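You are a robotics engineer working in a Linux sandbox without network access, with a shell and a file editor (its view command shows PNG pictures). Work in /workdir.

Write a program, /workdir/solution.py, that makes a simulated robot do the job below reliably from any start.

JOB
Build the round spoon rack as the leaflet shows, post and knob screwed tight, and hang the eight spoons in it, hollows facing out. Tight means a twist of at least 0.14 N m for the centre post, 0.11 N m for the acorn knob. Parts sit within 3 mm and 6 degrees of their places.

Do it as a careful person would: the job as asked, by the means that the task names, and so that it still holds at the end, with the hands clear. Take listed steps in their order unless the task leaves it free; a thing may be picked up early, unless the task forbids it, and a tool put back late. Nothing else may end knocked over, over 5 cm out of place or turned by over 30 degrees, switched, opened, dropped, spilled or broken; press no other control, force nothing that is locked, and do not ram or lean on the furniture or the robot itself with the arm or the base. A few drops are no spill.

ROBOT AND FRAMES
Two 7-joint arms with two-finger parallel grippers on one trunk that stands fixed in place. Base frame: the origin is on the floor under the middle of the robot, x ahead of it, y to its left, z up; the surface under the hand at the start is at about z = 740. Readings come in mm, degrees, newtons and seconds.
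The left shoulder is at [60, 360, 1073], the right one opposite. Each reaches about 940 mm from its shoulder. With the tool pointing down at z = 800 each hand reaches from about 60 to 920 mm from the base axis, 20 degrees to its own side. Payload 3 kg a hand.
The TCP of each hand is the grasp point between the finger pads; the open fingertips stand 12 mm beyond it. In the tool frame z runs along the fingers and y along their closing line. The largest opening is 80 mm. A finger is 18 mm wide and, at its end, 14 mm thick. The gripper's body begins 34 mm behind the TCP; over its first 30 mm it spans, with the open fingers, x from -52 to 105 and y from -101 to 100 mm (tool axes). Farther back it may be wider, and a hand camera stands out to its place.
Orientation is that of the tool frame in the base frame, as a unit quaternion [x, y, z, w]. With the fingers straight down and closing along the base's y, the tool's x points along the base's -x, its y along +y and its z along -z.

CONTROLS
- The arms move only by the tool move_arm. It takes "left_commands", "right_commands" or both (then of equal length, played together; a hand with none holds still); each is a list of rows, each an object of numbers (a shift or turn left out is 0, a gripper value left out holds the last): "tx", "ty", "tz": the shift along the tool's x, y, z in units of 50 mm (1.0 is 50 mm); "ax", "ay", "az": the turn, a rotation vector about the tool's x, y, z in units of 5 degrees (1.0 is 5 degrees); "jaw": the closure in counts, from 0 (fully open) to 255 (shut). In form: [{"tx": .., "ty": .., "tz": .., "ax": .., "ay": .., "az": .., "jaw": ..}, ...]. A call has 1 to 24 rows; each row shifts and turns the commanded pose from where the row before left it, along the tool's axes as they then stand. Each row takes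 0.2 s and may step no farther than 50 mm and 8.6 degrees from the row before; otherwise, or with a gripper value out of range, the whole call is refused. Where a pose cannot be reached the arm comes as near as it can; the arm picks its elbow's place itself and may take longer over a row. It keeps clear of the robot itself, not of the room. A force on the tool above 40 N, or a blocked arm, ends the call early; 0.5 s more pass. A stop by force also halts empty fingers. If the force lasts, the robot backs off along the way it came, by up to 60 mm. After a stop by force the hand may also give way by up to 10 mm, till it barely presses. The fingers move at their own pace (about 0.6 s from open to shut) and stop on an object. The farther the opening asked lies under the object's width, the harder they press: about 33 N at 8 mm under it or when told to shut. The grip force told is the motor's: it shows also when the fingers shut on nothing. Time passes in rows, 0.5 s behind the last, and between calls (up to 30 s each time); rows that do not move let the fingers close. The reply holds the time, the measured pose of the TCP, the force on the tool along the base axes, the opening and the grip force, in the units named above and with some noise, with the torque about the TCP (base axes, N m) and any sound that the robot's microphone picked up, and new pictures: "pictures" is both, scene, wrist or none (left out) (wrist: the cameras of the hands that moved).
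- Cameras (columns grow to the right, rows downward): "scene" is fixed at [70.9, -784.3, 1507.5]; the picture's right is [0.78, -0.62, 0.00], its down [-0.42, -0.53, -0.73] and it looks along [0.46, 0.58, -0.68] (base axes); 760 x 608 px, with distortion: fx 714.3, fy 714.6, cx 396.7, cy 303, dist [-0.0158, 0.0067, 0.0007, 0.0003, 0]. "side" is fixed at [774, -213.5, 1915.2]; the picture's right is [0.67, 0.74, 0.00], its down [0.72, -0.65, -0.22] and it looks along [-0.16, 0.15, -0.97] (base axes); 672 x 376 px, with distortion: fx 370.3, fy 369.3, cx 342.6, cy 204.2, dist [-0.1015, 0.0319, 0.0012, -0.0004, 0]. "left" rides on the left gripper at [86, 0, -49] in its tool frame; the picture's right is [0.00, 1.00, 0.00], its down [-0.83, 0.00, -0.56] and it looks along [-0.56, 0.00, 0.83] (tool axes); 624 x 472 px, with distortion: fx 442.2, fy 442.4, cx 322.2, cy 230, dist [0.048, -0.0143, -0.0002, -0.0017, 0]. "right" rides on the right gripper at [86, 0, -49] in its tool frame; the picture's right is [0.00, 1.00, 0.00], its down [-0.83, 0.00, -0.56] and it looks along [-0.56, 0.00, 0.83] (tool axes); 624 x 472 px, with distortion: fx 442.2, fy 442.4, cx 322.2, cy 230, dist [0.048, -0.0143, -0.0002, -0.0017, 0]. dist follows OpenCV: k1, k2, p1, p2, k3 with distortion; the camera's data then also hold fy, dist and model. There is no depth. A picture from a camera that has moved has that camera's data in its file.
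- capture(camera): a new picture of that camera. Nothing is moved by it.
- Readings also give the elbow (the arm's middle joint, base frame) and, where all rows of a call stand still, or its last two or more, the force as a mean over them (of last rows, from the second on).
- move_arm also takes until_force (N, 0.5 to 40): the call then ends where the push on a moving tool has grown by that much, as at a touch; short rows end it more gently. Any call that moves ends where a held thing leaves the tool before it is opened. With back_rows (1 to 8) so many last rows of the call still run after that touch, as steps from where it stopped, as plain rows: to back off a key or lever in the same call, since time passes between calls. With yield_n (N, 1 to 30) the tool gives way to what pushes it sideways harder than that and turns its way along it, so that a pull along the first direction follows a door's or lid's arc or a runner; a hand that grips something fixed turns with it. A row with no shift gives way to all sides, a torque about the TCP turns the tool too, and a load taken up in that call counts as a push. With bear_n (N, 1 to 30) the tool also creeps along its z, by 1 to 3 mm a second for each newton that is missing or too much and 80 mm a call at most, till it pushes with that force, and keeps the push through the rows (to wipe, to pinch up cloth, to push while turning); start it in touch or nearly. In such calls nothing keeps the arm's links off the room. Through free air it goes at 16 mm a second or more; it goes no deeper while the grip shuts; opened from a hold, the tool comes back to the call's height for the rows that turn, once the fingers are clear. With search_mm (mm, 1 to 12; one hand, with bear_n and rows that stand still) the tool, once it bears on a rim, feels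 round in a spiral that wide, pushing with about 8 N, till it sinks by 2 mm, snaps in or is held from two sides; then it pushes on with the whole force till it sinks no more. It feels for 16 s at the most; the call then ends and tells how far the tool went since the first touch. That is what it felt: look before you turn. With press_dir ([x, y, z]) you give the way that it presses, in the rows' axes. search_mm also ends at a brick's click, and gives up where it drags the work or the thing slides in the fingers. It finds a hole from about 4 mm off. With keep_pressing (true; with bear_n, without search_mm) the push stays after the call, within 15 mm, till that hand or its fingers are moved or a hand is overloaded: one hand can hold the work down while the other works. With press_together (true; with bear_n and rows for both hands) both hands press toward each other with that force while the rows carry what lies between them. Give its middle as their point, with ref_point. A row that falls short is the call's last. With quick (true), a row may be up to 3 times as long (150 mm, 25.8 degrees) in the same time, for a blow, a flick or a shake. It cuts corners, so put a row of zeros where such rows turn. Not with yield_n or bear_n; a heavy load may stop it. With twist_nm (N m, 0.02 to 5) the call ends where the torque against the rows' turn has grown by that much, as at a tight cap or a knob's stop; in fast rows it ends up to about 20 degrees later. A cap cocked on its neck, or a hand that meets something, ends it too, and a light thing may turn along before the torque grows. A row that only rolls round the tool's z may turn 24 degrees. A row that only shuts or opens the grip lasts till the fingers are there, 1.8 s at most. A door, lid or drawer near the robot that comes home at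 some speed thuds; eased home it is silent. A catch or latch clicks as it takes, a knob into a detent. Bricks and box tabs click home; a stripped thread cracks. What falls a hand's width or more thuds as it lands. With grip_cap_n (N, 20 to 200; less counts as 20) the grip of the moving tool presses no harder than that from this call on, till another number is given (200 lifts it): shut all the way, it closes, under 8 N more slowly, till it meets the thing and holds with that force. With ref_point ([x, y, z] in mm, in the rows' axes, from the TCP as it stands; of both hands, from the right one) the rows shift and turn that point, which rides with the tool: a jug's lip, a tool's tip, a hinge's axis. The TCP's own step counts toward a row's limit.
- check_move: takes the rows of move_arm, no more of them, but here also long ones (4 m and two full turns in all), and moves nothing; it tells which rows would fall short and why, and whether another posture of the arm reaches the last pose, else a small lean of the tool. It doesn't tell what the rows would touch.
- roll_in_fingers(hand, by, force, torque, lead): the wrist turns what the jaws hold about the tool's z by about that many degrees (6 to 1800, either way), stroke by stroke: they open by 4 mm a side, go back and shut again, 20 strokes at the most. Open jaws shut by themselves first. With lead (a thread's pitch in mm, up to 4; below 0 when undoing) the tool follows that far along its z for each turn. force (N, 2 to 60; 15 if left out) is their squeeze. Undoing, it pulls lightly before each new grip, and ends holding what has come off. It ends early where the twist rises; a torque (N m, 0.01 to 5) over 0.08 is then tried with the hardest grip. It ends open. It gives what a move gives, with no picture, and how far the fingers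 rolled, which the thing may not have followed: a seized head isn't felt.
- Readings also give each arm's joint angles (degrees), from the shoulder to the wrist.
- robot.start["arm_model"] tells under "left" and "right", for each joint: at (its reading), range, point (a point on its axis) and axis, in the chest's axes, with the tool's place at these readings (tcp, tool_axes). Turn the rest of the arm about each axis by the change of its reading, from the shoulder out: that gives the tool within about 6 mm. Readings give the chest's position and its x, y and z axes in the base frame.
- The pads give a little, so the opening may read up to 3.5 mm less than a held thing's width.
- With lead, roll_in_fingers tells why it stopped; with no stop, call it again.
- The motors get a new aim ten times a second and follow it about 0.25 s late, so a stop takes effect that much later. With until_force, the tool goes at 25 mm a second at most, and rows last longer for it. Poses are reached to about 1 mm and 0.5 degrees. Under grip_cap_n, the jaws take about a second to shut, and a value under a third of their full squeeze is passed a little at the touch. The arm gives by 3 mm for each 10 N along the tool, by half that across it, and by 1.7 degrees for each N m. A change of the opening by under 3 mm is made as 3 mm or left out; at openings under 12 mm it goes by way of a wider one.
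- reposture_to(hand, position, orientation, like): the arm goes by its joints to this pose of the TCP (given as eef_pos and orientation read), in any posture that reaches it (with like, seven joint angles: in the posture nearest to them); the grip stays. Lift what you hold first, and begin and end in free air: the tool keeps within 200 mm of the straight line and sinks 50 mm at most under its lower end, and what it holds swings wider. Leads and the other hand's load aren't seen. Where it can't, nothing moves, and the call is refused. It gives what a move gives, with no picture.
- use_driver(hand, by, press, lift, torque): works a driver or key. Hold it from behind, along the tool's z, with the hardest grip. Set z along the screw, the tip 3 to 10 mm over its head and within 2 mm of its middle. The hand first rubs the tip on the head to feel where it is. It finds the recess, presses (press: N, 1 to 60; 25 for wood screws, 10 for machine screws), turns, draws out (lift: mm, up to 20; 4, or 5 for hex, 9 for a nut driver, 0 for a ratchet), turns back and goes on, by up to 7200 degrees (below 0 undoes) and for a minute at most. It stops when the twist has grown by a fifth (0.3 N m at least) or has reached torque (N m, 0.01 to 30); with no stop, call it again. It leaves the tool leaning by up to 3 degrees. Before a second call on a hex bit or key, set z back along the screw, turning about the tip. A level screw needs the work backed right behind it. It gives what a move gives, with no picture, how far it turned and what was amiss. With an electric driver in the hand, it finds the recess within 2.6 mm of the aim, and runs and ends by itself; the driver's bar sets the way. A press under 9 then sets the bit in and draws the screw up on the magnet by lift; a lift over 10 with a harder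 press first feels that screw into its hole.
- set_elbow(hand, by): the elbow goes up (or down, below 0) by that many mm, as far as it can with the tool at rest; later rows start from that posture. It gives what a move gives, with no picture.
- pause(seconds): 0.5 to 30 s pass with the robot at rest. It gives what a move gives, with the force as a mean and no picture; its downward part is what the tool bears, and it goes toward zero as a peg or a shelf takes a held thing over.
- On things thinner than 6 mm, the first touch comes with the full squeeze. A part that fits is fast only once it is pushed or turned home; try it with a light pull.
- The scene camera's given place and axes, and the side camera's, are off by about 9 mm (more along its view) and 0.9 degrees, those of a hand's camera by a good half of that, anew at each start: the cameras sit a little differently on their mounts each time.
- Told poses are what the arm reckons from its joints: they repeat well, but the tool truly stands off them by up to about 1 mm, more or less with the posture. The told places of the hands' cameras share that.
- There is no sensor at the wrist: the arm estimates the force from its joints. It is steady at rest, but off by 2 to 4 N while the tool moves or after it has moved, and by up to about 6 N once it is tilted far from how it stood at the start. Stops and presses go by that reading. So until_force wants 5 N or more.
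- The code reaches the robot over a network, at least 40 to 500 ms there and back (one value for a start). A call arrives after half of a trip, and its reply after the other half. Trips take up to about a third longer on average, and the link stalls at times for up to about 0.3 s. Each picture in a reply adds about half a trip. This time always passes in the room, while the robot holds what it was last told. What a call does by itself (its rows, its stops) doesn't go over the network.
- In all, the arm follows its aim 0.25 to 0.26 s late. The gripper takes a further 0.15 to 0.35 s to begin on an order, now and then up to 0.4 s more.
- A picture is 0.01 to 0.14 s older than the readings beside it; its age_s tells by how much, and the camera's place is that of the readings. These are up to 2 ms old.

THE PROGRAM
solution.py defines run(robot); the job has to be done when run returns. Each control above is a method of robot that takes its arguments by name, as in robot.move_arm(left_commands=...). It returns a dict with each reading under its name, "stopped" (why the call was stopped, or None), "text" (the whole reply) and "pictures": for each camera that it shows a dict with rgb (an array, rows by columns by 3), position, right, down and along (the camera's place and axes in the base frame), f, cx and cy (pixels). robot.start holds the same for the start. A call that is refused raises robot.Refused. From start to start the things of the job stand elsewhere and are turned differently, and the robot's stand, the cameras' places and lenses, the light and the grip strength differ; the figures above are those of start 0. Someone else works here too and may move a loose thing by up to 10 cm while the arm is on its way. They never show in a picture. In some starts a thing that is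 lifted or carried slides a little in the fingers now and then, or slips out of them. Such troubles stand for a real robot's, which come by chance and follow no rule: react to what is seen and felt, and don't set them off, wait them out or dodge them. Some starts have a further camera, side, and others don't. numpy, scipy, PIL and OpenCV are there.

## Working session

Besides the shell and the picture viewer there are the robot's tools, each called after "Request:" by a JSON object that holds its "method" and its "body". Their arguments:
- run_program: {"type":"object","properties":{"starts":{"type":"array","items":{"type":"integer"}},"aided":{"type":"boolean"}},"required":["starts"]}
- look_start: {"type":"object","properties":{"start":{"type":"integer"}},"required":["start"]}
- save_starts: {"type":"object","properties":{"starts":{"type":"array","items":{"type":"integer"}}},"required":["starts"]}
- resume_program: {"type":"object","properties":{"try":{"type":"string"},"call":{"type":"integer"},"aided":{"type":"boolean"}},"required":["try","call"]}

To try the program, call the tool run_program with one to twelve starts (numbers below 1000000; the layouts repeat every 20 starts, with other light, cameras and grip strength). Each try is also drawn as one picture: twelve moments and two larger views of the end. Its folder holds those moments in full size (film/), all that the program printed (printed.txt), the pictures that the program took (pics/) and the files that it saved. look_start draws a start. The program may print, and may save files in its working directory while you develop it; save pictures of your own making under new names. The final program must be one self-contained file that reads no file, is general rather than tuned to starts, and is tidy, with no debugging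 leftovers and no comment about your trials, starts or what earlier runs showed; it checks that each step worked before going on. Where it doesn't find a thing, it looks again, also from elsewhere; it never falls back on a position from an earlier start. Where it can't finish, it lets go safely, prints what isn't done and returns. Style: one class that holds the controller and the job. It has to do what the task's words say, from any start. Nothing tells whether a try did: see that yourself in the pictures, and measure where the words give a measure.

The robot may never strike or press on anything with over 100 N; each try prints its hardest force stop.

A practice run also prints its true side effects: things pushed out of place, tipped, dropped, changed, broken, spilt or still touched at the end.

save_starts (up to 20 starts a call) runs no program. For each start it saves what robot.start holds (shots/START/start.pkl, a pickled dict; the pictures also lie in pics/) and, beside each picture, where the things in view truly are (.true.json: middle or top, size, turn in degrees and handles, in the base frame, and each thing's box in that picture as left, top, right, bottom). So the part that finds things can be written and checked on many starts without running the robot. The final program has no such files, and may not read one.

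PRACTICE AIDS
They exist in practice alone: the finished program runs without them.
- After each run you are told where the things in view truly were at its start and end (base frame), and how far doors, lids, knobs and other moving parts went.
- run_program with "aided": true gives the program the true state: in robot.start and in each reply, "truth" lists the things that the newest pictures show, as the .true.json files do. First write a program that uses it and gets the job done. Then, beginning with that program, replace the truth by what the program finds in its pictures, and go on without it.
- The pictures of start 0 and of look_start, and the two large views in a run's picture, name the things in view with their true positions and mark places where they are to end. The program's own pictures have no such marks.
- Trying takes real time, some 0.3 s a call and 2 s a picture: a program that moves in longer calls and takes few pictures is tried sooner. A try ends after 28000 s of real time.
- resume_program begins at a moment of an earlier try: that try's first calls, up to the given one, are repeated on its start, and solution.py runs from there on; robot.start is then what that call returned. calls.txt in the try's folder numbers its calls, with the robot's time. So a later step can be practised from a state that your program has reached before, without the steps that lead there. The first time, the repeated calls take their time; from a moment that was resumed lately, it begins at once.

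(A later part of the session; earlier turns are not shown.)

```bash
cd /workdir && cat src/20_vision.py src/30_motion.py
```

```text
# ---------------------------------------------------------------- pictures

def ramp(value, low, high):
    return np.clip((value - low) / (high - low), 0, 1)


def table_colour(pictures):
    """The colour of the table top: the bluest large area of the pictures."""
    colours = np.concatenate([cv2.blur(p["rgb"], (5, 5))[::6, ::6].reshape(-1, 3) for p in pictures]) + 4.0
    blueness = colours[:, 2] / colours[:, 0]
    return np.median(colours[blueness > np.percentile(blueness, 60)], 0)


def place_camera(picture, mount):
    """The camera of a picture; mount (shift and turn in its own axes) corrects the told place."""
    axes = Rotation.from_matrix(np.array([picture["right"], picture["down"], picture["along"]]).T).as_matrix()
    matrix = np.array([[picture["f"], 0, picture["cx"]], [0, picture["fy"], picture["cy"]], [0, 0, 1]])
    return Record(picture=picture, matrix=matrix, dist=np.array(picture["dist"], float),
                  position=picture["position"] + axes @ mount[:3], axes=axes @ turn(mount[3:], 1))


def read_view(picture, mount, table, rack=None):
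    """A camera with its picture's colours, taken against the table's, down to the fingertips."""
    view = place_camera(picture, mount)
    view.screens = [(rack[0] + height * Z, radius) for height, radius in RACK_DISCS] if rack else []
    told = place_camera(picture, np.zeros(6))
    tool = told.axes @ np.array([Y, -X, Z]) @ turn(Y, PLUMB)
    rows = int(project(view, told.position + tool @ ([9, 0, 12] - LENS))[1]) - 6
    colour = ((cv2.GaussianBlur(picture["rgb"].astype(np.float32), (0, 0), 0.8) + 4) / table)[:rows]
    bare = colour[..., 0] < 1.17 * colour[..., 2]
    if bare.mean() > 0.15:
        colour /= np.median(colour[bare][::7], 0)
    red, green, blue = np.log(colour).transpose(2, 0, 1)
    wood, hue = ramp(red - blue, 0.5, 0.7), red - 2 * green + blue
    view.colour = colour.astype(np.float32)
    view.shades = {name: shade.astype(np.float32) for name, shade in dict(
        wood=wood, red=wood * ramp(hue, 0.02, 0.1), pale=wood * ramp(hue, 0.15, 0.05) * ramp(red, -0.15, 0.15),
        table=ramp(red - blue, 0.3, 0.15), solid=ramp(red - blue, 0.15, 0.3)).items()}
    return view


def project(view, points):
    local = (points - view.position) @ view.axes
    x, y = np.moveaxis(local[..., :2] / np.maximum(local[..., 2:], 1), -1, 0)
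    k1, k2, p1, p2, _ = view.dist
    r2 = np.minimum(x * x + y * y, 2)
    swell = 1 + k1 * r2 + k2 * r2 * r2
    bent = np.stack([x * swell + 2 * p1 * x * y + p2 * (r2 + 2 * x * x),
                     y * swell + 2 * p2 * x * y + p1 * (r2 + 2 * y * y)], -1)
    return bent * np.diag(view.matrix)[:2] + view.matrix[:2, 2]


def on_level(view, pixels, height):
    """Where the rays through pixels meet a level plane."""
    if not len(pixels):
        return np.zeros((0, 3))
    flat = cv2.undistortPoints(np.array(pixels, float).reshape(-1, 1, 2), view.matrix, view.dist)[:, 0]
    rays = np.c_[flat, np.ones(len(flat))] @ view.axes.T
    return view.position + rays * ((height - view.position[2]) / rays[:, 2:])


def pixels_per_mm(view, points):
    return view.matrix[0, 0] / np.maximum((points - view.position) @ view.axes[:, 2], 30)


def in_sight(view, pixels, margin=3):
    return np.all((pixels >= margin) & (pixels < np.array(view.colour.shape[1::-1]) - margin), -1)


def screened(view, points):
    """Whether the rack stands between the camera and each of the points on the table."""
    rays = view.position - points
    return sum((length(points + rays * (centre[2] - points[..., 2:]) / rays[..., 2:] - centre) < radius
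                for centre, radius in view.screens), np.zeros(points.shape[:-1])) > 0


def sample(image, pixels):
    grid = np.float32(pixels).reshape(len(pixels), -1, 2)
    values = cv2.remap(image, grid, None, cv2.INTER_LINEAR, borderMode=cv2.BORDER_REPLICATE)
    return values.reshape(pixels.shape[:-1] + image.shape[2:])


def disc(radius):
    return cv2.getStructuringElement(cv2.MORPH_ELLIPSE, (2 * int(radius) + 1,) * 2)


# ---------------------------------------------------------------- finding parts

def level_grid(middle, height, reach, cell):
    steps = [np.arange(-extent, extent + cell, cell) for extent in np.broadcast_to(reach, 2)]
    return np.stack(np.broadcast_arrays(middle[0] + steps[0][:, None], middle[1] + steps[1], height), -1)


GROUND = level_grid(WORKSPACE, TABLE, EXTENT, CELL)


def level_maps(views, places):
    """The shades at the places of a level grid, each from the view that sees it most steeply."""
    slant = np.full(places.shape[:2], 1.5)
    maps = {name: np.zeros(slant.shape, np.float32) for name in views[0].shades}
    for view in views:
        pixels, rays = project(view, places), view.position - places
        own = length(rays[..., :2]) / np.abs(rays[..., 2])
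        better = in_sight(view, pixels) & (own < slant) & ~screened(view, places)
        slant[better] = own[better]
        for name, shade in view.shades.items():
            maps[name][better] = sample(shade, pixels)[better]
    return maps


def candidates(shape, views, rests, middle, reach, taken=()):
    """Poses around the middle, outside the taken solids, in which the part's shape from above matches the views."""
    cell = 2.0 if shape.radius < 20 else 3.0
    level = placed(shape.middle, (rests[0][0] * Z, rests[0][1]))[2]
    size = int(max(length(((piece - shape.middle) @ rests[0][1].T)[:, :2]).max() for piece in shape.pieces) / cell) + 6
    places = level_grid(middle, level, np.add(reach, size * cell), cell)
    maps = level_maps(views, places)
    own = maps[shape.shade]
    around = maps["table"] + 0.6 * np.maximum(1 - maps["table"] - own, 0)
    places, found = places[size:-size, size:-size], []
    best, chosen = np.zeros(places.shape[:2]), np.zeros(places.shape[:2], int)
    for number, (_, axes) in enumerate(rests):
        inside = np.zeros((2 * size + 1,) * 2, np.uint8)
        for piece in shape.pieces:
            corners = np.int32(16 * (((piece - shape.middle) @ axes.T)[:, 1::-1] / cell + size))
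            cv2.fillConvexPoly(inside, cv2.convexHull(corners), 1, shift=4)
        band = cv2.dilate(inside, disc(3)) - inside
        inside -= cv2.erode(inside, disc(8))
        score = sum(cv2.matchTemplate(shade, np.float32(mask / mask.sum()), cv2.TM_CCORR)
                    for shade, mask in ((own, inside), (around, band))) - 1
        chosen[score > best] = number
        best = np.maximum(best, score)
    for solid, above in product(taken, (0, 10)):
        best[distance_to(solid, places + above * Z) < (14 if shape is SPINDLE and solid.rounding < 20 else 3)] = 0
    while best.max() > 0.25 and len(found) < shape.count + 6:
        peak = np.unravel_index(best.argmax(), best.shape)
        axes = rests[chosen[peak]][1]
        found.append((places[peak] - axes @ shape.middle, axes))
        best[length(places - places[peak]) < min(2 * shape.radius, 100) + 4] = 0
    return found


def spots(view, mark, scale):
    """Pixels of the spots that look like a mark at so many pixels a mm."""
    sign, radius = mark[0], mark[1] * scale
    colour = cv2.GaussianBlur(view.colour, (0, 0), max(0.4, radius / 5))
    hue = sign * (colour @ np.float32([1, -2, 1])) / cv2.GaussianBlur(colour.mean(2), (0, 0), 2 * radius)
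    lift = cv2.morphologyEx(hue, cv2.MORPH_TOPHAT, disc(1.7 * radius + 1))
    peak = cv2.dilate(lift, disc(2 * radius))
    mask = ndimage.binary_fill_holes((lift > 0.45 * peak) & (peak > 0.2))
    _, _, stats, centres = cv2.connectedComponentsWithStats(np.uint8(mask))
    wide, high, area = stats[:, 2:].T
    fitting = (area > 0.6 * radius ** 2) & (area < 9 * radius ** 2) & (area > 0.42 * wide * high)
    return centres[fitting & in_sight(view, centres, 1.3 * radius)]


def nail_pattern(shape, view, height, near, within):
    """The level pose of a wheel that most of the nails in a view agree on, or None."""
    level = shape.marks[shape.marks[:, 2] == shape.marks[0, 2]]
    top = np.r_[near[:2], height + level[0, 2]]
    seen = on_level(view, spots(view, shape.mark, pixels_per_mm(view, top)), top[2])[:, :2]
    best = 5, None
    for heading in np.arange(0, 45, 1.5):
        votes = (seen[:, None] - (level @ turn(Z, heading).T)[:, :2]).reshape(-1, 2)
        votes = votes[length(votes - near[:2]) < within]
        if len(votes):
            backing = cKDTree(votes).query_ball_point(votes, 2.2, return_length=True)
            if backing.max() > best[0]:
                best = backing.max(), (np.r_[votes[backing.argmax()], height], turn(Z, heading))
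    return best[1]


def mark_ties(shape, pose, view, gate):
    """Marks of the part, and the pixels of spots within the gate (mm) of where they should show."""
    points = placed(shape.marks, pose)
    pixels, scale = project(view, points), pixels_per_mm(view, points)
    shown = in_sight(view, pixels, 4) & ((view.position - points) @ pose[1][:, 2 if shape.mark is NAIL else 0] > 0)
    seen = spots(view, shape.mark, np.median(scale[shown])) if shown.any() else []
    if not len(seen):
        return np.zeros((0, 3)), np.zeros((0, 2))
    gaps = cdist(pixels, seen)
    tied = shown & (gaps.min(1) < gate * scale + 0.5) & (gaps.argmin(0)[gaps.argmin(1)] == np.arange(len(pixels)))
    return shape.marks[tied], seen[gaps.argmin(1)[tied]]


def outline(shape, pose, view):
    """Points of the part that lie on its outline in a view, with their pixels and outward normals."""
    found, walls = [], []
    for piece in shape.pieces:
        pixels = project(view, placed(piece, pose))
        order = cv2.convexHull(np.float32(pixels), returnPoints=False)[:, 0]
        sides = np.roll(pixels[order], -1, 0) - pixels[order]
        normals = sides[:, ::-1] * [1, -1] / (length(sides)[:, None] + 1e-9)
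        walls.append((normals, (normals * pixels[order]).sum(1)))
        ends = np.r_[0, np.cumsum(length(sides))]
        side, share = np.divmod(np.interp(np.arange(1, min(ends[-1], 6000), 3), ends, np.arange(len(ends))), 1)
        side, share = side.astype(int), share[:, None]
        found.append(np.c_[piece[order[side]] * (1 - share) + piece[np.roll(order, -1)[side]] * share, normals[side]])
    points, normals = np.hsplit(np.concatenate(found), [3])
    pixels = project(view, placed(points, pose))
    keep = in_sight(view, pixels, 5)
    for wall, offset in walls:
        keep &= ((pixels + normals) @ wall.T > offset).any(1)
    return points[keep], pixels[keep], normals[keep]


def edge_ties(shape, pose, view, gate):
    """Outline points with their normals and the pixel of the part's edge within the gate (mm) of each."""
    points, pixels, normals = outline(shape, pose, view)
    if not len(points):
        return points, normals, pixels, np.zeros(0)
    reach = max(2.5, gate * np.median(pixels_per_mm(view, placed(points, pose))))
    steps = np.arange(-reach - 2, reach + 2.1, 0.5)
    across = pixels[:, None] + normals[:, None] * steps[:, None]
    colour, shade = sample(view.colour, across), sample(view.shades[shape.shade], across)
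    if shape.shade == "wood":
        shade = (shade + sample(view.shades["solid"], across)) / 2
    change = (colour[:, 5:-3] - colour[:, 3:-5]) / colour.mean((1, 2), keepdims=True)
    change = length(change - 0.7 * change.mean(2, keepdims=True))
    # A spindle may stand before its block, which has nearly the same shade.
    beyond = (2 if shape is SPINDLE else 1.2) - shade[:, 8:]
    likely = change * (0.2 + shade[:, :-8]) * beyond / (1 + (steps[4:-4] / reach) ** 2)
    best = steps[4:-4][likely.argmax(1)]
    weight = (change * (np.abs(steps[4:-4] - best[:, None]) < 1.6)) ** 2 + 1e-12
    offset = (weight * steps[4:-4]).sum(1) / weight.sum(1)
    return points, normals, pixels + normals * offset[:, None], ramp(likely.max(1), 0.01, 0.05)


def adjust(misses, change, scale, trust=1.0):
    """Robust least squares for unknowns that are each expected within about 1 of zero."""
    for _ in range(4):
        miss = misses(change)
        gain = (np.array([misses(change + step) for step in 1e-3 * np.eye(len(change))]) - miss) * 1e3
        weighed = gain * trust / (1 + (miss / scale) ** 2)
        change = change - np.linalg.solve(weighed @ gain.T + 0.2 * np.eye(len(change)), weighed @ miss + 0.2 * change)
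    return change


def nudged(pose, change, frame):
    """The pose after a shift along the frame's axes and a turn about them."""
    swing = turn(frame[1] @ change[3:], 1)
    return frame[0] + frame[1] @ change[:3] + swing @ (pose[0] - frame[0]), swing @ pose[1]


def fit(shape, pose, views, play, frame=None, gate=4.0):
    """Moves a pose till the part's marks and outline lie on those in the views.

    play tells how far it may be off, as shifts and turns in the frame. Gives the pose, the number
    of marks that were met and the share of the outline that was.
    """
    def misses(change):
        at = nudged(pose, change * play, frame)
        return np.concatenate(
            [(project(view, placed(points, at)) - pixels).ravel() for view, points, pixels in marks] +
            [((project(view, placed(points, at)) - pixels) * normals).sum(1)
             for view, points, normals, pixels, _ in lines])

    frame, change = frame or (placed(shape.middle, pose), np.eye(3)), np.zeros(6)
    for width in (gate, gate / 2, min(gate / 2, 1.5), 1.0):
        now = nudged(pose, change * play, frame)
        marks = [(view, *mark_ties(shape, now, view, width)) for view in views]
        lines = [(view, *edge_ties(shape, now, view, width)) for view in views if shape.mark is not NAIL]
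        count = 2 * sum(len(tie[1]) for tie in marks)
        sure = np.concatenate([line[4] for line in lines] + [[]])
        scale = np.mean([pixels_per_mm(view, placed(shape.middle, now)) for view in views])
        trust = np.r_[np.ones(count), sure * 25 * len(views) / (len(sure) + 50)]
        change = adjust(misses, change, 0.5 + 0.25 * width * scale, trust)
    miss = np.abs(misses(change))
    return Record(pose=nudged(pose, change * play, frame), marks=(length(miss[:count].reshape(-1, 2)) < 2).sum(),
                  outline=(sure * (miss[count:] < 0.8 + 0.3 * scale)).sum() / (len(sure) + 5))


def worth(match):
    return match.outline + match.marks / 10


def convincing(shape, match, nails=6):
    """Whether a fit shows the part; pale parts that lie flat are easily taken for each other."""
    if shape.mark is NAIL:
        return match.marks >= nails
    return match.outline > (0.45 if shape.shade != "pale" or is_upright(match.pose) else 0.68 if shape is SPOON else 0.75)


def hole_darkness(shape, pose, view):
    """How much less red a wheel is at the places of its holes than between them."""
    spokes = ring(50, 16, 22.5)[:, None] + ring(1.5, 6) + shape.marks[0, 2] * Z
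    red = sample(view.colour[..., 0], project(view, placed(spokes, pose))).mean(1)
    return 1 - np.median(red[::2]) / np.median(red[1::2])


def match_lying(shape, pose, view, slack):
    """Fits a spoon or spindle in each of the ways in which it may rest, or else freely, as one that lies across things."""
< truncated lines 295-343 >
... 0.85 or matches[-1].marks > 20:
            break
    return max(matches, key=worth)


def recognise(shape, poses, views, slack=0.0):
    """Of guessed poses on the table, those that the views bear out, made exact, best first."""
    found = []
    for match in sorted((match_in_views(shape, pose, views, slack) for pose in poses), key=worth, reverse=True):
        gaps = [length(placed(shape.middle, match.pose) - placed(shape.middle, other)) for other in found]
        if convincing(shape, match) and min(gaps, default=np.inf) > 1.6 * shape.radius:
            found.append(match.pose)
    return found


def alike(shape, pose, other):
    """A wheel's pose turned by whole steps till it is most like the other."""
    steps = np.round(heading_of((pose[1].T @ other[1])[:, 0]) / 45) if shape.mark is NAIL else 0
    return pose[0], pose[1] @ turn(Z, 45 * steps)


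def calibrate(shape, poses, sightings, play):
    """The camera's mount from pictures of marks. A sighting is a view and the poses as they seem in it."""
    ties = [(view.picture, number, *mark_ties(shape, pose, view, 1.5))
            for view, seeming in sightings for number, pose in enumerate(seeming) if pose]
    plays = np.array([[5, 5, 12, 1, 1, 1]] + [play] * len(poses))

    def misses(change):
        mount, *nudges = change.reshape(-1, 6) * plays
        moved = [nudged(pose, nudge, (placed(shape.middle, pose), np.eye(3))) for pose, nudge in zip(poses, nudges)]
        return np.concatenate([(project(place_camera(picture, mount), placed(points, moved[number])) - pixels).ravel()
                               for picture, number, points, pixels in ties] + [[0]])

    change = np.zeros(plays.size)
    for scale in (30, 4, 1):
        change = adjust(misses, change, scale)
    miss = np.abs(misses(change))
    return Record(mount=change[:6] * plays[0], met=(miss < 1.5).sum() // 2, share=(miss < 1.5).mean())


class Trouble(Exception):
    """A step did not work."""


class OutOfReach(Trouble):
    """A hand cannot get to where it is needed."""


class RackBuilder:
    """The controller of both arms and the job."""

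    def __init__(self, robot):
        self.robot = robot
        self.now = robot.start
        self.arm = {hand: read_arm(robot.start, hand) for hand in HANDS}
        self.aim = {hand: self.pose(hand) for hand in HANDS}
        self.mount = {hand: np.zeros(6) for hand in HANDS}
        self.table = {}
        self.held = {hand: None for hand in HANDS}
        self.loose = {shape.name: [] for shape in KINDS}
        self.built = []
        self.rack = None
        self.home = None
        self.leaflet = []
        self.room = None
        self.failed_grips = []
        self.stale = False
        self.calibrated = False
        self.driven = {}
        self.tight = []
        self.spun = 0.0
        self.random = np.random.default_rng(0)

    # ------------------------------------------------------------ readings and plain moves

    def pose(self, hand):
        return np.array(self.now[hand + "_eef_pos"]), Rotation.from_quat(self.now[hand + "_orientation"]).as_matrix()

    def posture(self, hand):
        return np.array(self.now[hand + "_joint angles"])

    def width(self, hand):
        return self.now[hand + "_width"]

    def force(self, hand):
        return np.array(self.now[hand + "_contact_force"])

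    def send(self, hand, rows, **options):
        """Plays rows on one hand and tells whether they ran to their end."""
        for first in range(0, len(rows), 24):
            self.now = self.robot.move_arm(**{hand + "_commands": rows[first:first + 24]}, **options)
            if self.now["stopped"]:
                break
        return not self.now["stopped"]

    def move(self, hand, position=None, axes=None, step=45.0, rest=0, **options):
        """Moves the tool in a straight line, step mm a row, and tells whether it got through."""
        start, start_axes = self.aim[hand]
        position = start if position is None else np.array(position, float)
        axes = start_axes if axes is None else axes
        swing = Rotation.from_matrix(start_axes.T @ axes).as_rotvec(degrees=True)
        count = max(1, int(np.ceil(max(length(position - start) / step, length(swing) / 8))))
        steps = [np.r_[(position - start) @ start_axes @ turn(swing, row / count), swing] / count for row in range(count)]
        through = self.send(hand, rows_of(steps) + [{}] * rest, **options)
        self.keep_aim(hand, position, axes)
        self.check_hold(hand)
        return through

    def check_hold(self, hand):
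        held = self.held[hand]
        if held and self.width(hand) < held.width - 5:
            self.held[hand], self.stale = None, True
            raise Trouble(f"the {held.shape.name} slipped out of the {hand} hand")

    def keep_aim(self, hand, position, axes):
        """Takes the pose as the commanded one, but the measured pose if the hand did not get there."""
        true_position, true_axes = self.pose(hand)
        askew = np.degrees(Rotation.from_matrix(axes.T @ true_axes).magnitude())
        missed = self.now["stopped"] or length(true_position - position) > 16 or askew > 3
        self.aim[hand] = (true_position, true_axes) if missed else (position, axes)

    def shift(self, hand, offset, **options):
        return self.move(hand, self.aim[hand][0] + offset, **options)

    def roll(self, hand, degrees, step=20.0, lead=0.0):
        """Turns the tool about its fingers, clockwise when they point down; it advances by lead in each turn."""
        position, axes = self.aim[hand]
        count, advance = int(np.ceil(abs(degrees) / step)), lead * degrees / 360
        through = self.send(hand, rows_of([np.r_[advance * Z, degrees * Z] / count] * count))
        self.keep_aim(hand, position + advance * axes[:, 2], axes @ turn(Z, degrees))
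        if not through:
            raise Trouble(f"the {hand} hand was stopped while it turned")

    def home_in(self, hand, point, target, axes, heights):
        """Brings a point of the tool frame down over the target, working off what the joints' friction leaves.

        Gives the position to command for the point to be at the target.
        """
        aim = target - axes @ point
        for height in heights:
            if not self.move(hand, aim + height * Z, axes, step=5, rest=1, until_force=14):
                raise Trouble(f"the {hand} hand met something on its way down")
            aim = aim + np.clip(target - placed(point, self.pose(hand)), -1.5, 1.5) * [1, 1, 0]
        return aim

    def lower(self, hand, goal, force):
        """Pushes down to the goal till it meets the force twice at one height, and eases off.

        Gives the way that is left.
        """
        height = np.inf
        for _ in range(5):
            through = self.move(hand, goal - force / STIFFNESS * Z, step=5, until_force=force)
            height, before = self.pose(hand)[0][2], height
            if through or before - height < 0.8 or height < goal[2] + 1:
                break
        self.move(hand, np.r_[goal[:2], height])
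        return self.pose(hand)[0][2] - goal[2]

    def jaws(self, hand, width):
        if not self.send(hand, [{"jaw": float(np.clip(255 * (1 - width / 80), 0, 255))}]):
            self.aim[hand] = self.pose(hand)
        return self.width(hand)

    # ------------------------------------------------------------ ways through the room

    def solids(self, but=()):
        """What stands on the table, but for the named kinds of loose parts and the rack."""
        things = [(shape, pose) for shape in KINDS if shape.name not in but for pose in self.loose[shape.name]]
        if "rack" not in but:
            things += [(shape, chained(self.rack, pose)) for shape, pose in self.built]
        return self.leaflet + [solid for shape, pose in things for solid in solids_of(shape, pose)]

    def carried(self, hand, opening=None):
        """Balls in the tool frame that cover the fingers and what they hold."""
        out = (self.width(hand) if opening is None else opening) / 2 + 7
        fingers = [(0, side * out, z, 9) for side in (-1, 1) for z in (3, -14, -30)]
        return fingers + (balls_of(self.held[hand].shape, self.held[hand].pose) if self.held[hand] else [])

    def clearance(self, hand, postures, extra=(), but=(), beside=None):
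        """The least gap in each posture to the table, the things on it, the trunk and the other arm.

        beside is the other arm's posture if it is not the present one.
        """
        centres, radii = body_balls(self.arm[hand], postures, extra)
        gaps = np.minimum(centres[..., 2] - TABLE, distance_to(drum([-30, 0], 190, 0, 1800), centres))
        low = centres[..., 2] - radii < TABLE + 330
        for solid in self.solids(but):
            gaps[low] = np.minimum(gaps[low], distance_to(solid, centres[low]))
        other = OTHER[hand]
        if other not in but:
            beside = self.posture(other) if beside is None else beside
            (others,), other_radii = body_balls(self.arm[other], beside[None], self.carried(other) if extra else ())
            apart = cdist(centres.reshape(-1, 3), others) - other_radii
            gaps = np.minimum(gaps, apart.min(1).reshape(gaps.shape))
        return (gaps - radii).min(1)

    def rate(self, hand, options, but=(), tries=10, beside=None):
        """Ranks options (cost, poses) by how well the arm can pass through their poses in straight lines.

        The fingers and their load have to be clear only at the first pose. Gives (cost, number of the
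        option, first posture) for each option that is in reach and clear.
        """
        arm, here, tries = self.arm[hand], self.posture(hand), max(tries, 60 // len(options))
        count = len(options) * tries
        seeds = arm.at + self.random.normal(size=(count, 7)) * [30, 20, 40, 20, 50, 25, 0]
        seeds[:, 6] = self.random.uniform(arm.low[6], arm.high[6], count)
        seeds[::tries] = here
        postures = np.clip(seeds, arm.low, arm.high)
        cost = np.repeat([float(option[0]) for option in options], tries)
        for leg in range(len(options[0][1])):
            positions, axes = (np.repeat([option[1][leg][part] for option in options], tries, 0) for part in (0, 1))
            postures, miss = solve_postures(arm, positions, axes, postures, *((12,) if leg else (40, 0.5)))
            if not leg:
                first = postures
                cost += np.abs(first - here) @ JOINT_COST / 200 + (first[:, 2] / 45) ** 2
            room = (np.minimum(postures - arm.low, arm.high - postures) / JOINT_MARGIN).min(1)
            gap = self.clearance(hand, postures, () if leg else self.carried(hand), but, beside)
            cost += 6 * np.maximum(0, 1 - room) ** 2 + np.maximum(0, 30 - gap) ** 2 / (300 if leg else 100)
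            cost[(miss > 1) | (room < 0.2) | (gap < 2) | (np.abs(first[:, 2]) > ELBOW_SWING)] = np.inf
        best = cost.reshape(-1, tries).argmin(1) + tries * np.arange(len(options))
        return sorted(((cost[i], i // tries, first[i]) for i in best if np.isfinite(cost[i])), key=lambda r: r[0])

    def reach(self, hand, options, but=()):
        """Takes the hand to the first pose of the best option, whose number it gives."""
        for _ in range(2):
            for _, number, posture in self.rate(hand, options, but)[:4]:
                if self.travel(hand, posture, options[number][1][0]):
                    return number
        raise OutOfReach(f"the {hand} hand finds no way to {np.round(options[0][1][-1][0])}")

    def route(self, hand, goal):
        """Postures between which the joints can go straight from here to the goal, or None."""
        arm, here = self.arm[hand], self.posture(hand)
        carried = self.carried(hand)
        ends = np.minimum(25, self.clearance(hand, np.array([here, goal]), carried) - 2)

        def clear(a, b):
            way = np.linspace(a, b, int(np.abs(b - a).max() / 3) + 3)
            tcp = tool_poses(arm, np.r_[[here, goal], way])[0]
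            gone = length(tcp[2:, None] - tcp[:2])
            return np.all(self.clearance(hand, way, carried) >= np.minimum(25, (ends + gone / 8).min(1)))

        def span(*stops):
            return length(np.diff([here, *stops, goal], axis=0) * JOINT_COST).sum()

        if clear(here, goal):
            return [goal]
        count = 150
        around = here + (goal - here) * self.random.choice([0, 0.25, 0.5, 0.75, 1], (count, 1))
        positions, axes = tool_poses(arm, around)
        positions += self.random.uniform([-1, -0.6, 0], [0.3, 0.6, 1.2], (count, 3)) * self.random.uniform(40, 300, (count, 1))
        stops = solve_postures(arm, positions, axes, around, 12)[0]
        stops = np.clip(stops, arm.low + 6, arm.high - 6)
        stops = sorted(stops[self.clearance(hand, stops, carried) > 30], key=span)[:70]
        early, late = [], []
        for stop in stops:
            before, after = clear(here, stop), clear(stop, goal)
            if before and after:
                return [stop, goal]
            early += [stop] * bool(before)
            late += [stop] * bool(after)
        for a, b in sorted(product(early, late), key=lambda pair: span(*pair))[:150]:
            if clear(a, b):
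                return [a, b, goal]
        return None

    def travel(self, hand, goal, pose):
        """Goes to a posture and its pose by a clear route, and tells whether it got there."""
        arm, stops = self.arm[hand], self.route(hand, goal)
        if stops is None:
            return False
        while stops:
            here = self.posture(hand)
            positions, axes = tool_poses(arm, np.linspace(here, stops[0], 9))
            bulge = length(positions - np.linspace(positions[0], positions[-1], 9)).max()
            if bulge < 60 and positions[:, 2].min() > min(positions[[0, -1], 2]) - 30:
                position, orientation = pose if len(stops) == 1 else (positions[-1], axes[-1])
                try:
                    self.now = self.robot.reposture_to(
                        hand=hand, position=np.array(position, float).tolist(), like=stops[0].tolist(),
                        orientation=Rotation.from_matrix(orientation).as_quat().tolist())
                except self.robot.Refused:
                    if np.abs(stops[0] - here).max() < 20:
                        return False
                else:
                    self.keep_aim(hand, position, orientation)
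                    self.check_hold(hand)
                    if self.now["stopped"]:
                        return False
                    stops.pop(0)
                    continue
            stops.insert(0, (here + stops[0]) / 2)
        return True

    def park(self, hand):
        place = np.array([330, 560 if hand == LEFT else -560, 1150.0])
        if length(self.pose(hand)[0] - place) > 20:
            self.reach(hand, [(0, [(place, facing(0))])])
```

```bash
cd /workdir && cat src/40_look.py
```

```text
    # ------------------------------------------------------------ looking

    def picture(self, hand):
        return self.robot.capture(camera=hand)["pictures"][hand]

    def look(self, hand):
        return self.read_views([(hand, self.picture(hand))])[0]

    def aim_camera(self, hand, target, distance, heading=None, lean=PLUMB):
        """Points the hand's camera at the target, as nearly in the wanted way as it can."""
        swings = (0, -30, 30, -60, 60, -90, 90) if heading is None else (0, -15, 15, -30, 30)
        self.reach(hand, [(abs(swing) / (60 if heading is None else 10) + abs(more_lean) / 8 + farther / 40,
                           [viewpoint(target, distance + farther, (heading or 0) + swing, lean + more_lean)])
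                          for swing in swings for more_lean in (0, -12, -24) for farther in (0, 60, 120)])

    def sweep(self):
        """Pictures of the whole table, also of what lies under the rack, each with the hand that took it."""
        pictures = []
        for hand, rows, slants in ((LEFT, (350, 50), (-80,)), (RIGHT, (-200, -520), (80, 0))):
            self.park(OTHER[hand])
            shots = [(np.array([x, y, TABLE]), 490, 0, PLUMB) for y, xs in zip(rows, ((420, 750), (750, 420))) for x in xs]
            shots += [(self.rack[0] - WHEEL_HEIGHT * Z, 400, heading, 0) for heading in slants if self.rack]
            for shot in shots:
                with suppress(OutOfReach):
                    self.aim_camera(hand, *shot)
                    pictures.append((hand, self.picture(hand)))
        return pictures

    def read_views(self, pictures):
        return [read_view(picture, self.mount[hand], self.table[hand], self.rack) for hand, picture in pictures]

    def mounted(self, shape):
        return [seat for other, seat in self.built if other is shape]

    def open_seats(self, shape):
        return [seat for seat in SEATS[shape.name] if all(length(seat[0] - full[0]) > 1 for full in self.mounted(shape))]

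    def spot(self, shape, views, middle, reach, slack=0.0):
        """Finds the loose parts of one kind around the middle and notes them in place of what was noted there."""
        count = shape.count - len(self.mounted(shape)) - sum(bool(held) and held.shape is shape for held in self.held.values())
        taken = self.solids(but=("block", "spindle") if shape in (BLOCK, SPINDLE) else (shape.name,))
        stored = [(hole, np.eye(3)) for block in self.loose["block"] for hole in placed(BLOCK_HOLES, block)]
        found = recognise(shape, stored * (shape is SPINDLE), views)[:count]
        if len(found) < count:
            taken += [solid for pose in found for solid in solids_of(shape, pose)]
            poses = [pose for rests in shape.rests for pose in candidates(shape, views, rests, middle, reach, taken)]
            found = (found + recognise(shape, poses, views, slack))[:count]
        unseen = [pose for pose in self.loose[shape.name]
                  if np.any(np.abs(placed(shape.middle, pose) - middle)[:2] > np.subtract(reach, 10))
                  and all(length(pose[0] - other[0]) > 20 for other in found)]
        self.loose[shape.name] = (found + unseen)[:count]
        return found

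    def take_stock(self, views):
        """Notes the loose parts and the free ground that views of the whole table show."""
        self.loose, self.stale = {shape.name: [] for shape in KINDS}, False
        for shape in KINDS:
            if len(self.mounted(shape)) < shape.count:
                self.spot(shape, views, WORKSPACE, EXTENT)
        bare = ndimage.binary_closing(sum(level_maps([view], GROUND)["table"] > 0.6 for view in views))
        for solid in self.solids(but=("rack", "block", "spoon", "spindle"))[len(self.leaflet):]:
            bare |= distance_to(solid, GROUND) < 4
        self.room = CELL * ndimage.distance_transform_edt(bare)

    def survey(self):
        """Calibrates both hand cameras and notes what lies on the table."""
        pictures = self.sweep()
        self.table = {hand: table_colour([picture for taker, picture in pictures if taker == hand]) for hand in HANDS}
        views = self.read_views(pictures)
        self.take_stock(views)
        for edge, axes in candidates(LEAFLET_EDGE, views, *LEAFLET_EDGE.rests, [800, -100], [220, 380])[:1]:
            leaning = axes @ turn(Y, 30)
            self.leaflet = [box(edge + 150 * leaning[:, 2], [8, 235, 160], leaning)]
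        self.calibrate_camera(RIGHT, WHEEL, [8, 8, 0.5, 0.1, 0.1, 3])
        self.calibrate_camera(LEFT, SPOON, [8, 8, 6, 1, 1, 3])
        self.take_stock(self.read_views(pictures))
        self.calibrated = True

    def calibrate_camera(self, hand, shape, play):
        """Works out the camera's mount from views of the marks on parts of one kind."""
        self.park(OTHER[hand])
        for _ in range(3):
            self.search(shape, hand, slack=8)
            poses = sorted(self.loose[shape.name], key=lambda pose: pose[0][0])[:4]
            target = np.mean([placed(shape.marks.mean(0), pose) for pose in poses], 0)
            sightings = []
            for distance, heading, lean in ((280, 0, PLUMB), (210, 60, 20), (220, 0, 0), (210, -70, 20), (170, 0, 28)):
                try:
                    self.aim_camera(hand, target, distance, heading, lean)
                except OutOfReach:
                    continue
                view = self.look(hand)
                matches = [match_on_table(shape, pose, view, slack=10) for pose in poses]
                sightings.append((view, [alike(shape, match.pose, pose) if match.marks >= 4 else None
                                         for match, pose in zip(matches, poses)]))
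            result = calibrate(shape, poses, sightings, play)
            if result.met >= 36 and result.share > 0.85:
                self.mount[hand] = result.mount
                return
        raise Trouble(f"the {hand} camera could not be calibrated")

    def search(self, shape, hand, near=None, slack=0.0, anywhere=False):
        """Looks for a kind of part from above where it was last seen, then all over the table."""
        known = self.loose[shape.name]
        if near is None and known:
            near = placed(shape.middle, known[0])
        if near is not None and not anywhere:
            for looker in (hand, OTHER[hand]):
                try:
                    self.park(OTHER[looker])
                    self.aim_camera(looker, np.r_[near[:2], TABLE], 360)
                except OutOfReach:
                    continue
                views = [self.look(looker)]
                if shape is SPINDLE:
                    self.spot(BLOCK, views, near, 170)
                if self.spot(shape, views, near, 130, slack):
                    return
                break
        self.take_stock(self.read_views(self.sweep()))
        if not self.loose[shape.name]:
            raise Trouble(f"no {shape.name} is to be seen")

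    def see_load(self, hand, view):
        """Measures how the held part sits in the fingers."""
        held, tool = self.held[hand], self.pose(hand)
        pivot, best = chained(tool, (held.pivot, np.eye(3))), None
        for slide, pitch in product((0, 5, -5, 11), (0, 4, -4, 9, -9)):
            guess = nudged(chained(tool, held.taken), np.r_[-slide * tool[1][2], 0, pitch, 0], pivot)
            match = fit(held.shape, guess, [view], LOAD_PLAY, pivot)
            match.worth = worth(match) - (abs(slide) + abs(pitch)) / 200
            best = match if best is None or match.worth > best.worth else best
            if best.worth > {"spindle": 0.8, "spoon": 1.05}.get(held.shape.name, 0.45):
                break
        if convincing(held.shape, best, nails=4):
            held.pose = relative(tool, best.pose)
        return best

    def see_rack(self, view, turns=(0,), guess=None):
        """Measures where the mounted wheel is, which may have been turned clockwise by about one of the angles."""
        def off(axes, other):
            return heading_of(other[:, 0] @ axes)

        place, axes = guess or self.rack
        shape = CAGE if self.mounted(CROWN) else WHEEL
        matches = [fit(shape, (place, axes @ turn(Z, -angle)), [view], [3, 3, 0.3, 0, 0, 2]) for angle in turns]
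        matches = [match for match, angle in zip(matches, turns)
                   if match.marks >= 4 and abs(off(match.pose[1], axes) - angle) < 5]
        if not matches:
            return False
        place, axes = max(matches, key=lambda match: match.marks - abs(wrapped(off(match.pose[1], self.rack[1]), 45)) / 30).pose
        found = alike(WHEEL, (np.r_[place[:2], TABLE + WHEEL_HEIGHT], axes), self.rack)
        self.spun += off(found[1], self.rack[1])
        self.rack = found
        return True

    def find_rack(self):
        """Looks for the rack from above, or at a slant under its crown, and gives the view."""
        shape, lean, more = (CAGE, 15, 90) if self.mounted(CROWN) else (WHEEL, PLUMB, 0)
        self.park(LEFT)
        for distance, heading in ((250 + more, None), (400, 40), (400, -40)):
            self.aim_camera(RIGHT, self.rack[0], distance, heading, lean)
            view = self.look(RIGHT)
            guess = nail_pattern(shape, view, self.rack[0][2], self.rack[0], 150)
            if guess and self.see_rack(view, (0, 22.5), guess):
                return view
        raise Trouble("the wheel is not to be seen on its foot")

    def check_rack(self):
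        """Measures the rack's place from where the right hand is, and gives the view."""
        view = self.look(RIGHT)
        if not self.see_rack(view, (0, 4, -4)):
            self.shift(RIGHT, 50 * Z, step=15)
            self.find_rack()
            raise Trouble("the rack is not where it was")
        return view
```

```bash
cd /workdir && cat src/50_hands.py
```

```text
    # ------------------------------------------------------------ taking, passing and setting down

    def close_on(self, hand, shape, pose, along, width, spare=1.5):
        """Shuts the jaws on a part, which they centre between them, and checks that they hold it."""
        found = self.jaws(hand, 0)
        if self.now["stopped"] or not width - 7 < found < width + spare:
            self.jaws(hand, max(found, width) + 14)
            raise Trouble(f"the {hand} hand missed the {shape.name}")
        inside = relative(self.pose(hand), pose)
        pivot = placed(along * Z, inside)
        inside = inside[0] - pivot[1] * Y, inside[1]
        self.held[hand] = Record(shape=shape, pose=inside, taken=inside, pivot=pivot * [1, 0, 1], width=found, rest=pose)

    def let_go(self, hand, lift, spare=14):
        self.held[hand], width = None, self.held[hand].width
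        self.jaws(hand, width + spare)
        self.shift(hand, lift * Z, step=15)

    def grips(self, shape, pose, leans, skews):
        """The ways (cost, tool axes) to set the hand over a part on the table."""
        if not is_upright(pose):
            rolls = (0, 12, -12) if shape is SPOON and placed(shape.lower[0] * Z, pose)[2] > TABLE + 10 else (0,)
            return [(abs(lean) / 6 + abs(roll) / 5, turn(toward(heading), roll) @ facing(heading, lean))
                    for heading, lean, roll in product(bearing(pose) + skews, leans, rolls)]
        leans = (0, 10, -10, 20, -20, 28) if shape is SPINDLE else (0,)
        return [(abs(heading) / 90 + abs(lean) / 3, facing(heading, lean))
                for heading in wrapped(bearing(pose) + np.arange(22.5, 360, 45)) for lean in leans]

    def obstruction(self, pose, hold, skew):
        """The share of the place for the open fingers beside a lying part that is not bare table."""
        point, out = placed(hold[0] * Z, pose), opening_for(hold[1], skew) / 2
        if is_upright(pose) or point[2] > TABLE + 16.5:
            return 0.0
        tips = brick((-8, -4, 0, 4, 8), np.outer((-1, 1), out + np.arange(1, 14, 3)).ravel(), (0,))
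        cells = (placed(tips, (point, turn(Z, bearing(pose) + skew))) - GROUND[0, 0])[:, :2] / CELL
        return np.mean(ndimage.map_coordinates(self.room, cells.T, order=0, mode="nearest") == 0)

    def grasp(self, hand, shape, pose, hold=None, skew=0):
        """Takes a loose part and lifts it: to use it, or by the given hold (place on its axis, width) to move it.

        A part that is taken a little askew turns as the jaws shut. A standing post or knob is centred both ways.
        """
        def way_in(pose, axes):
            """The point that is gripped and the way back from it."""
            point = placed(along * Z, pose)
            if upright:
                return point, Z
            fingertips = max(TABLE, point[2] - shape.radius) + 1.5 + np.abs(axes[2]) @ (9, 0, 12)
            return np.r_[point[:2], max(point[2] + 2.5, fingertips)], -axes[:, 2]

        def failures(axes):
            return sum(length((spot - placed(along * Z, pose))[:2]) < 8 and abs(across @ axes[:, 1]) > 0.96
                       for spot, across in self.failed_grips)

        upright, askew = is_upright(pose), skew % 90 != 0
        along, width = hold or (shape.upper if upright else shape.lower)
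        hover = shape.height - along + 55 if upright else 85
        swings = range(0, 91, 15) if shape.name in THREADS and upright and not hold else (0,)
        grips = self.grips(shape, pose, *((MOVING_LEANS, [skew, skew + 180]) if hold else (PASSING_LEANS, [0])))
        grips = [(cost, axes) for cost, axes in grips if failures(axes) < 2]
        if not grips:
            raise OutOfReach(f"the {shape.name} cannot be gripped there")
        self.park(OTHER[hand])
        self.jaws(hand, opening_for(width, skew))
        options = [(cost, [(point + way * back, axes) for way in (hover, hover / 2)] +
                    [(point, turn(Z, swing) @ axes) for swing in swings])
                   for cost, axes in grips for point, back in [way_in(pose, axes)]]
        axes = grips[self.reach(hand, options)][1]
        match = match_nearby(shape, pose, self.look(hand))
        if not convincing(shape, match):
            self.failed_grips.append((placed(along * Z, pose), axes[:, 1]))
            self.shift(hand, 60 * way_in(pose, axes)[1])
            self.search(shape, hand, placed(shape.middle, pose))
            raise Trouble(f"the {shape.name} is not where it was")
        self.loose[shape.name] = [match.pose if other is pose else other for other in self.loose[shape.name]]
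        pose, axes = match.pose, turn(Z, wrapped(bearing(match.pose) - bearing(pose), 45)) @ axes
        point, back = way_in(pose, axes)
        self.failed_grips.append((point, axes[:, 1]))
        self.move(hand, point + (hover - 30) * back, axes, step=20)
        self.move(hand, self.home_in(hand, np.zeros(3), point, axes, (14, 6)), step=5, rest=1, until_force=10)
        if askew:
            pose = nudged(pose, np.r_[0 * Z, skew * Z], (point, np.eye(3)))
        self.close_on(hand, shape, pose, along, width, 14 if askew else 1.5)
        self.failed_grips.pop()
        if swings[-1]:
            centred, self.held[hand] = chained(self.pose(hand), self.held[hand].pose), None
            self.jaws(hand, width + 18)
            self.roll(hand, -swings[-1])
            self.close_on(hand, shape, centred, along, width)
        self.loose[shape.name] = [other for other in self.loose[shape.name] if other is not match.pose]
        self.shift(hand, 30 * back, step=10)
        self.shift(hand, (75 if upright and shape is SPINDLE else 35) * back, step=25)

    def tool_for(self, hand, target, heading):
        """The tool pose, as near the heading as the part allows, that holds it upright at the target."""
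        held = self.held[hand]
        wanted = heading_of((target[1].T @ facing(heading) @ held.pose[1])[:, 0])
        axes = target[1] @ turn(Z, held.shape.step * np.round(wanted / held.shape.step)) @ held.pose[1].T
        return target[0] - axes @ held.pose[0], axes

    def free_spots(self, radius, near):
        """Well spread places (cost, spot) on the bare table with that much room, and with room for the hand."""
        places = GROUND[::6, ::6][self.room[::6, ::6] > radius]
        cramp = np.zeros(len(places))
        for solid in self.solids():
            cramp = np.maximum(cramp, (125 - distance_to(solid, places + 80 * Z)) * (solid.centre[2] > TABLE + 30))
            cramp[distance_to(solid, places + (solid.centre[2] - TABLE) * Z) < radius] = np.inf
        for axis, _ in filter(None, (self.rack, self.home, *self.loose["foot"])):
            cramp += np.maximum(0, HAND_ROOM + 35 - length((places - axis)[:, :2]))
        cost = length((places - near)[:, :2]) / 150 + cramp / 12
        spots = []
        while np.isfinite(cost).any() and len(spots) < 40:
            spots.append((cost.min(), places[cost.argmin()]))
            cost[length(places - spots[-1][1]) < 50] = np.inf
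        return spots

    def put_down(self, hand, near, rests):
        """Lays the held part in one of the ways (cost, height, axes) on a free spot where it can be taken up again."""
        held = self.held[hand]
        shape = held.shape
        options, poses = [], []
        for remoteness, spot in self.free_spots(max(shape.radius + 15, 30 + shape.height / 3), near):
            for cost, height, axes in rests:
                poses.append((np.r_[(spot - axes @ (shape.height / 2 * Z))[:2], height], axes))
                tool = axes @ held.pose[1].T
                down = poses[-1][0] - tool @ held.pose[0]
                options.append((cost + remoteness, [(down + 70 * Z, tool), (down, tool)]))
        if not options:
            raise Trouble("the table has no free spot")
        upright = is_upright(poses[0])
        taker, (along, _) = (RIGHT, shape.upper) if upright else (LEFT, shape.lower)
        retakes = [(0, [(placed(along * Z, pose) + rise * Z, facing(0 if upright else bearing(pose))) for rise in (85, 10)])
                   for pose in poses]
        costs = {number: cost for cost, number, _ in self.rate(taker, retakes, but=(OTHER[taker],), tries=4)}
        options = [(cost + costs.get(number, 30), way) for number, (cost, way) in enumerate(options)]
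        number = self.reach(hand, options)
        down = options[number][1][1][0] + (0 if upright else 4.5) * Z
        self.move(hand, down + 22 * Z, step=20)
        if self.lower(hand, down, 6) > 8:
            raise Trouble(f"the {shape.name} met something on the table")
        self.loose[shape.name].insert(0, poses[number])
        self.let_go(hand, shape.height + 10 if upright else 60, spare=20)

    def set_down(self, hand):
        """Sets the held part on the table: as it lay, or upright, or at a slant if it is too slim to stand."""
        held, level = self.held[hand], (0 * Z, np.eye(3))
        place, axes = held.rest
        near = np.array([self.table_edge() + 110, -100, TABLE])
        headings = range(-135, 181, 45)
        if not is_upright(held.rest):
            self.put_down(hand, np.array([480, 60, TABLE]), [
                (abs(heading + 30) / 60, min(place[2], TABLE + max(11, held.width / 2 + 2)), turn(Z, heading - heading_of(axes[:, 2])) @ axes)
                for heading in range(-120, 61, 30)])
        elif held.shape.shade == "pale":
            slant = np.degrees(np.arccos(50 / held.shape.upper[0]))
            self.put_down(hand, near, [(0, TABLE + 2, facing(heading, slant) @ held.pose[1]) for heading in headings])
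            self.stale = True
        else:
            self.put_down(hand, near, [(abs(heading) / 90, TABLE, self.tool_for(hand, level, heading)[1] @ held.pose[1])
                                       for heading in headings])

    def empty_hands(self, but=None):
        for hand in HANDS:
            if self.held[hand] and self.held[hand].shape is not but:
                self.set_down(hand)

    def bring_near(self, shape, poses, limit=0.1):
        """Moves one of these parts to a free spot, and tells whether a grip with so little obstruction was in reach."""
        ways = [(self.obstruction(pose, hold, skew), pose, hold, skew) for pose in poses for hold, skew in holds_of(shape, pose)]
        for (obstruction, pose, hold, skew), hand in product(sorted(ways, key=lambda way: round(way[0], 1)), HANDS):
            if obstruction <= limit:
                with suppress(OutOfReach):
                    self.grasp(hand, shape, pose, hold, skew)
            if self.held[hand]:
                self.set_down(hand)
                return True
        return False

    def draw_out(self, shape):
        """Brings a part into reach, with the rack set aside meanwhile if that is in the way."""
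        poses = self.loose[shape.name]
        if not self.bring_near(shape, poses):
            with suppress(OutOfReach):
                self.set_rack_aside(placed(shape.height / 2 * Z, poses[0]))
            self.bring_near(shape, poses, limit=1)
            self.put_rack_back()

    def present(self):
        """Holds the left hand's part upright, well over the table, for the right one; gives the fingers' heading."""
        held = self.held[LEFT]
        edge, options, takes = self.table_edge(), [], []
        for inward, y, z, heading, tilt in product((70, 140, 210, 280), (0, 100, 200, 300), (915, 960), (-130, -105, -80), (0, 12)):
            axes = turn(Z, heading_of((facing(heading, -90) @ held.pose[1])[:, 0])) @ held.pose[1].T
            place, axes = np.array([edge + inward, y, z]), turn(toward(heading - 90), tilt) @ axes
            options.append(((z - 915) / 30 + max(0, 210 - inward) / 25 + tilt / 6, [(place, axes), (place - 90 * axes[:, 2], axes)]))
            takes.append((heading, self.takes(held.shape, heading, chained((place, axes), held.pose))))
        best = self.rate(LEFT, options, but=(RIGHT,), tries=5)[:80]
        ways = [(cost, takes[number][1][0][1]) for cost, number, _ in best]
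        pairs = [best[rank] for _, rank, _ in (self.rate(RIGHT, ways, but=(LEFT,), tries=5) if best else [])]
        for some in (pairs[:6], pairs[6:24]):
            rated = [(cost + taking[0], number, posture) for cost, number, posture in some
                     for taking in self.rate(RIGHT, takes[number][1], beside=posture)[:1] if taking[0] < 16]
            for _, number, posture in sorted(rated, key=lambda pair: pair[0])[:4]:
                if self.travel(LEFT, posture, options[number][1][0]):
                    return takes[number][0]
        raise OutOfReach(f"the hands find no place to pass the {held.shape.name}")

    def table_edge(self):
        return GROUND[self.room > 30][:, 0].min() - 30

    def takes(self, shape, heading, pose):
        """The right hand's ways (cost, poses) to take a part from above that the left one points toward the heading."""
        along = max(shape.upper[0], shape.lower[0] + 27)
        point, up = placed(along * Z, pose), pose[1][:, 2]
        backs = [(0, pose[1][:, 0])] if shape is SPOON else [
            (abs(swing) / 20, unit(np.cross(np.cross(up, toward(heading + swing)), up))) for swing in (0, 25, -25, 50, -50)]
        return [(cost, [(point + (shape.height - along + 50) * up, axes), (point, axes)])
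                for cost, back in backs for axes in [np.array([back, np.cross(back, up), -up]).T]]

    def hand_over(self):
        """Passes a part that the left hand took lying to the right hand, upright."""
        held, shape = self.held[LEFT], self.held[LEFT].shape
        self.park(RIGHT)
        self.jaws(RIGHT, shape.upper[1] + 20)
        try:
            heading = self.present()
            if shape is SPOON:
                self.see_load(LEFT, self.look(LEFT))
            pose = chained(self.pose(LEFT), held.pose)
            options = self.takes(shape, heading, pose)
            point, axes = options[self.reach(RIGHT, options)][1][1]
            self.move(RIGHT, point - (shape.height - shape.upper[0] + 20) * axes[:, 2], step=20)
            self.home_in(RIGHT, np.zeros(3), point, axes, (10, 0))
            self.close_on(RIGHT, shape, pose, (point - pose[0]) @ pose[1][:, 2], shape.upper[1])
        except Trouble:
            if length(self.pose(RIGHT)[0] - self.pose(LEFT)[0]) < 110:
                self.shift(RIGHT, -70 * self.aim[RIGHT][1][:, 2], step=15)
            self.park(RIGHT)
            self.empty_hands()
            self.stale = True
            raise
        self.held[LEFT] = None
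        self.jaws(LEFT, held.width + 22)
        self.shift(LEFT, -90 * self.aim[LEFT][1][:, 2], step=25)
        self.park(LEFT)

    def loose_parts(self, shape):
        """The poses of the loose parts of a kind, in the order in which they are best taken."""
        if self.stale or not self.loose[shape.name]:
            self.search(shape, RIGHT, anywhere=True)
        return sorted(self.loose[shape.name], key=lambda pose: -pose[0][0] if is_upright(pose) else pose[0][1] - 2000)

    def pick(self, shape):
        """Takes a part of a kind, an upright one with the right hand; tells whether one was in reach."""
        for pose in self.loose_parts(shape):
            if is_upright(pose) or self.obstruction(pose, shape.lower, 0) <= 0.1:
                with suppress(OutOfReach):
                    self.grasp(RIGHT if is_upright(pose) else LEFT, shape, pose)
                    return True
        return False

    def fetch(self, shape):
        """Gets a part upright into the right hand, however it rests."""
        self.empty_hands(but=shape)
        if not any(self.held.values()) and not self.pick(shape):
            self.draw_out(shape)
            if not self.pick(shape):
                raise OutOfReach(f"no hand can get at the {shape.name}")
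        if self.held[LEFT]:
            self.hand_over()

    def upend(self, shape):
        """Sees to it that the post or the knob stands on the table."""
        in_hand = any(held and held.shape is shape for held in self.held.values())
        if in_hand or not is_upright(self.loose_parts(shape)[0]):
            self.fetch(shape)
            self.set_down(RIGHT)
```

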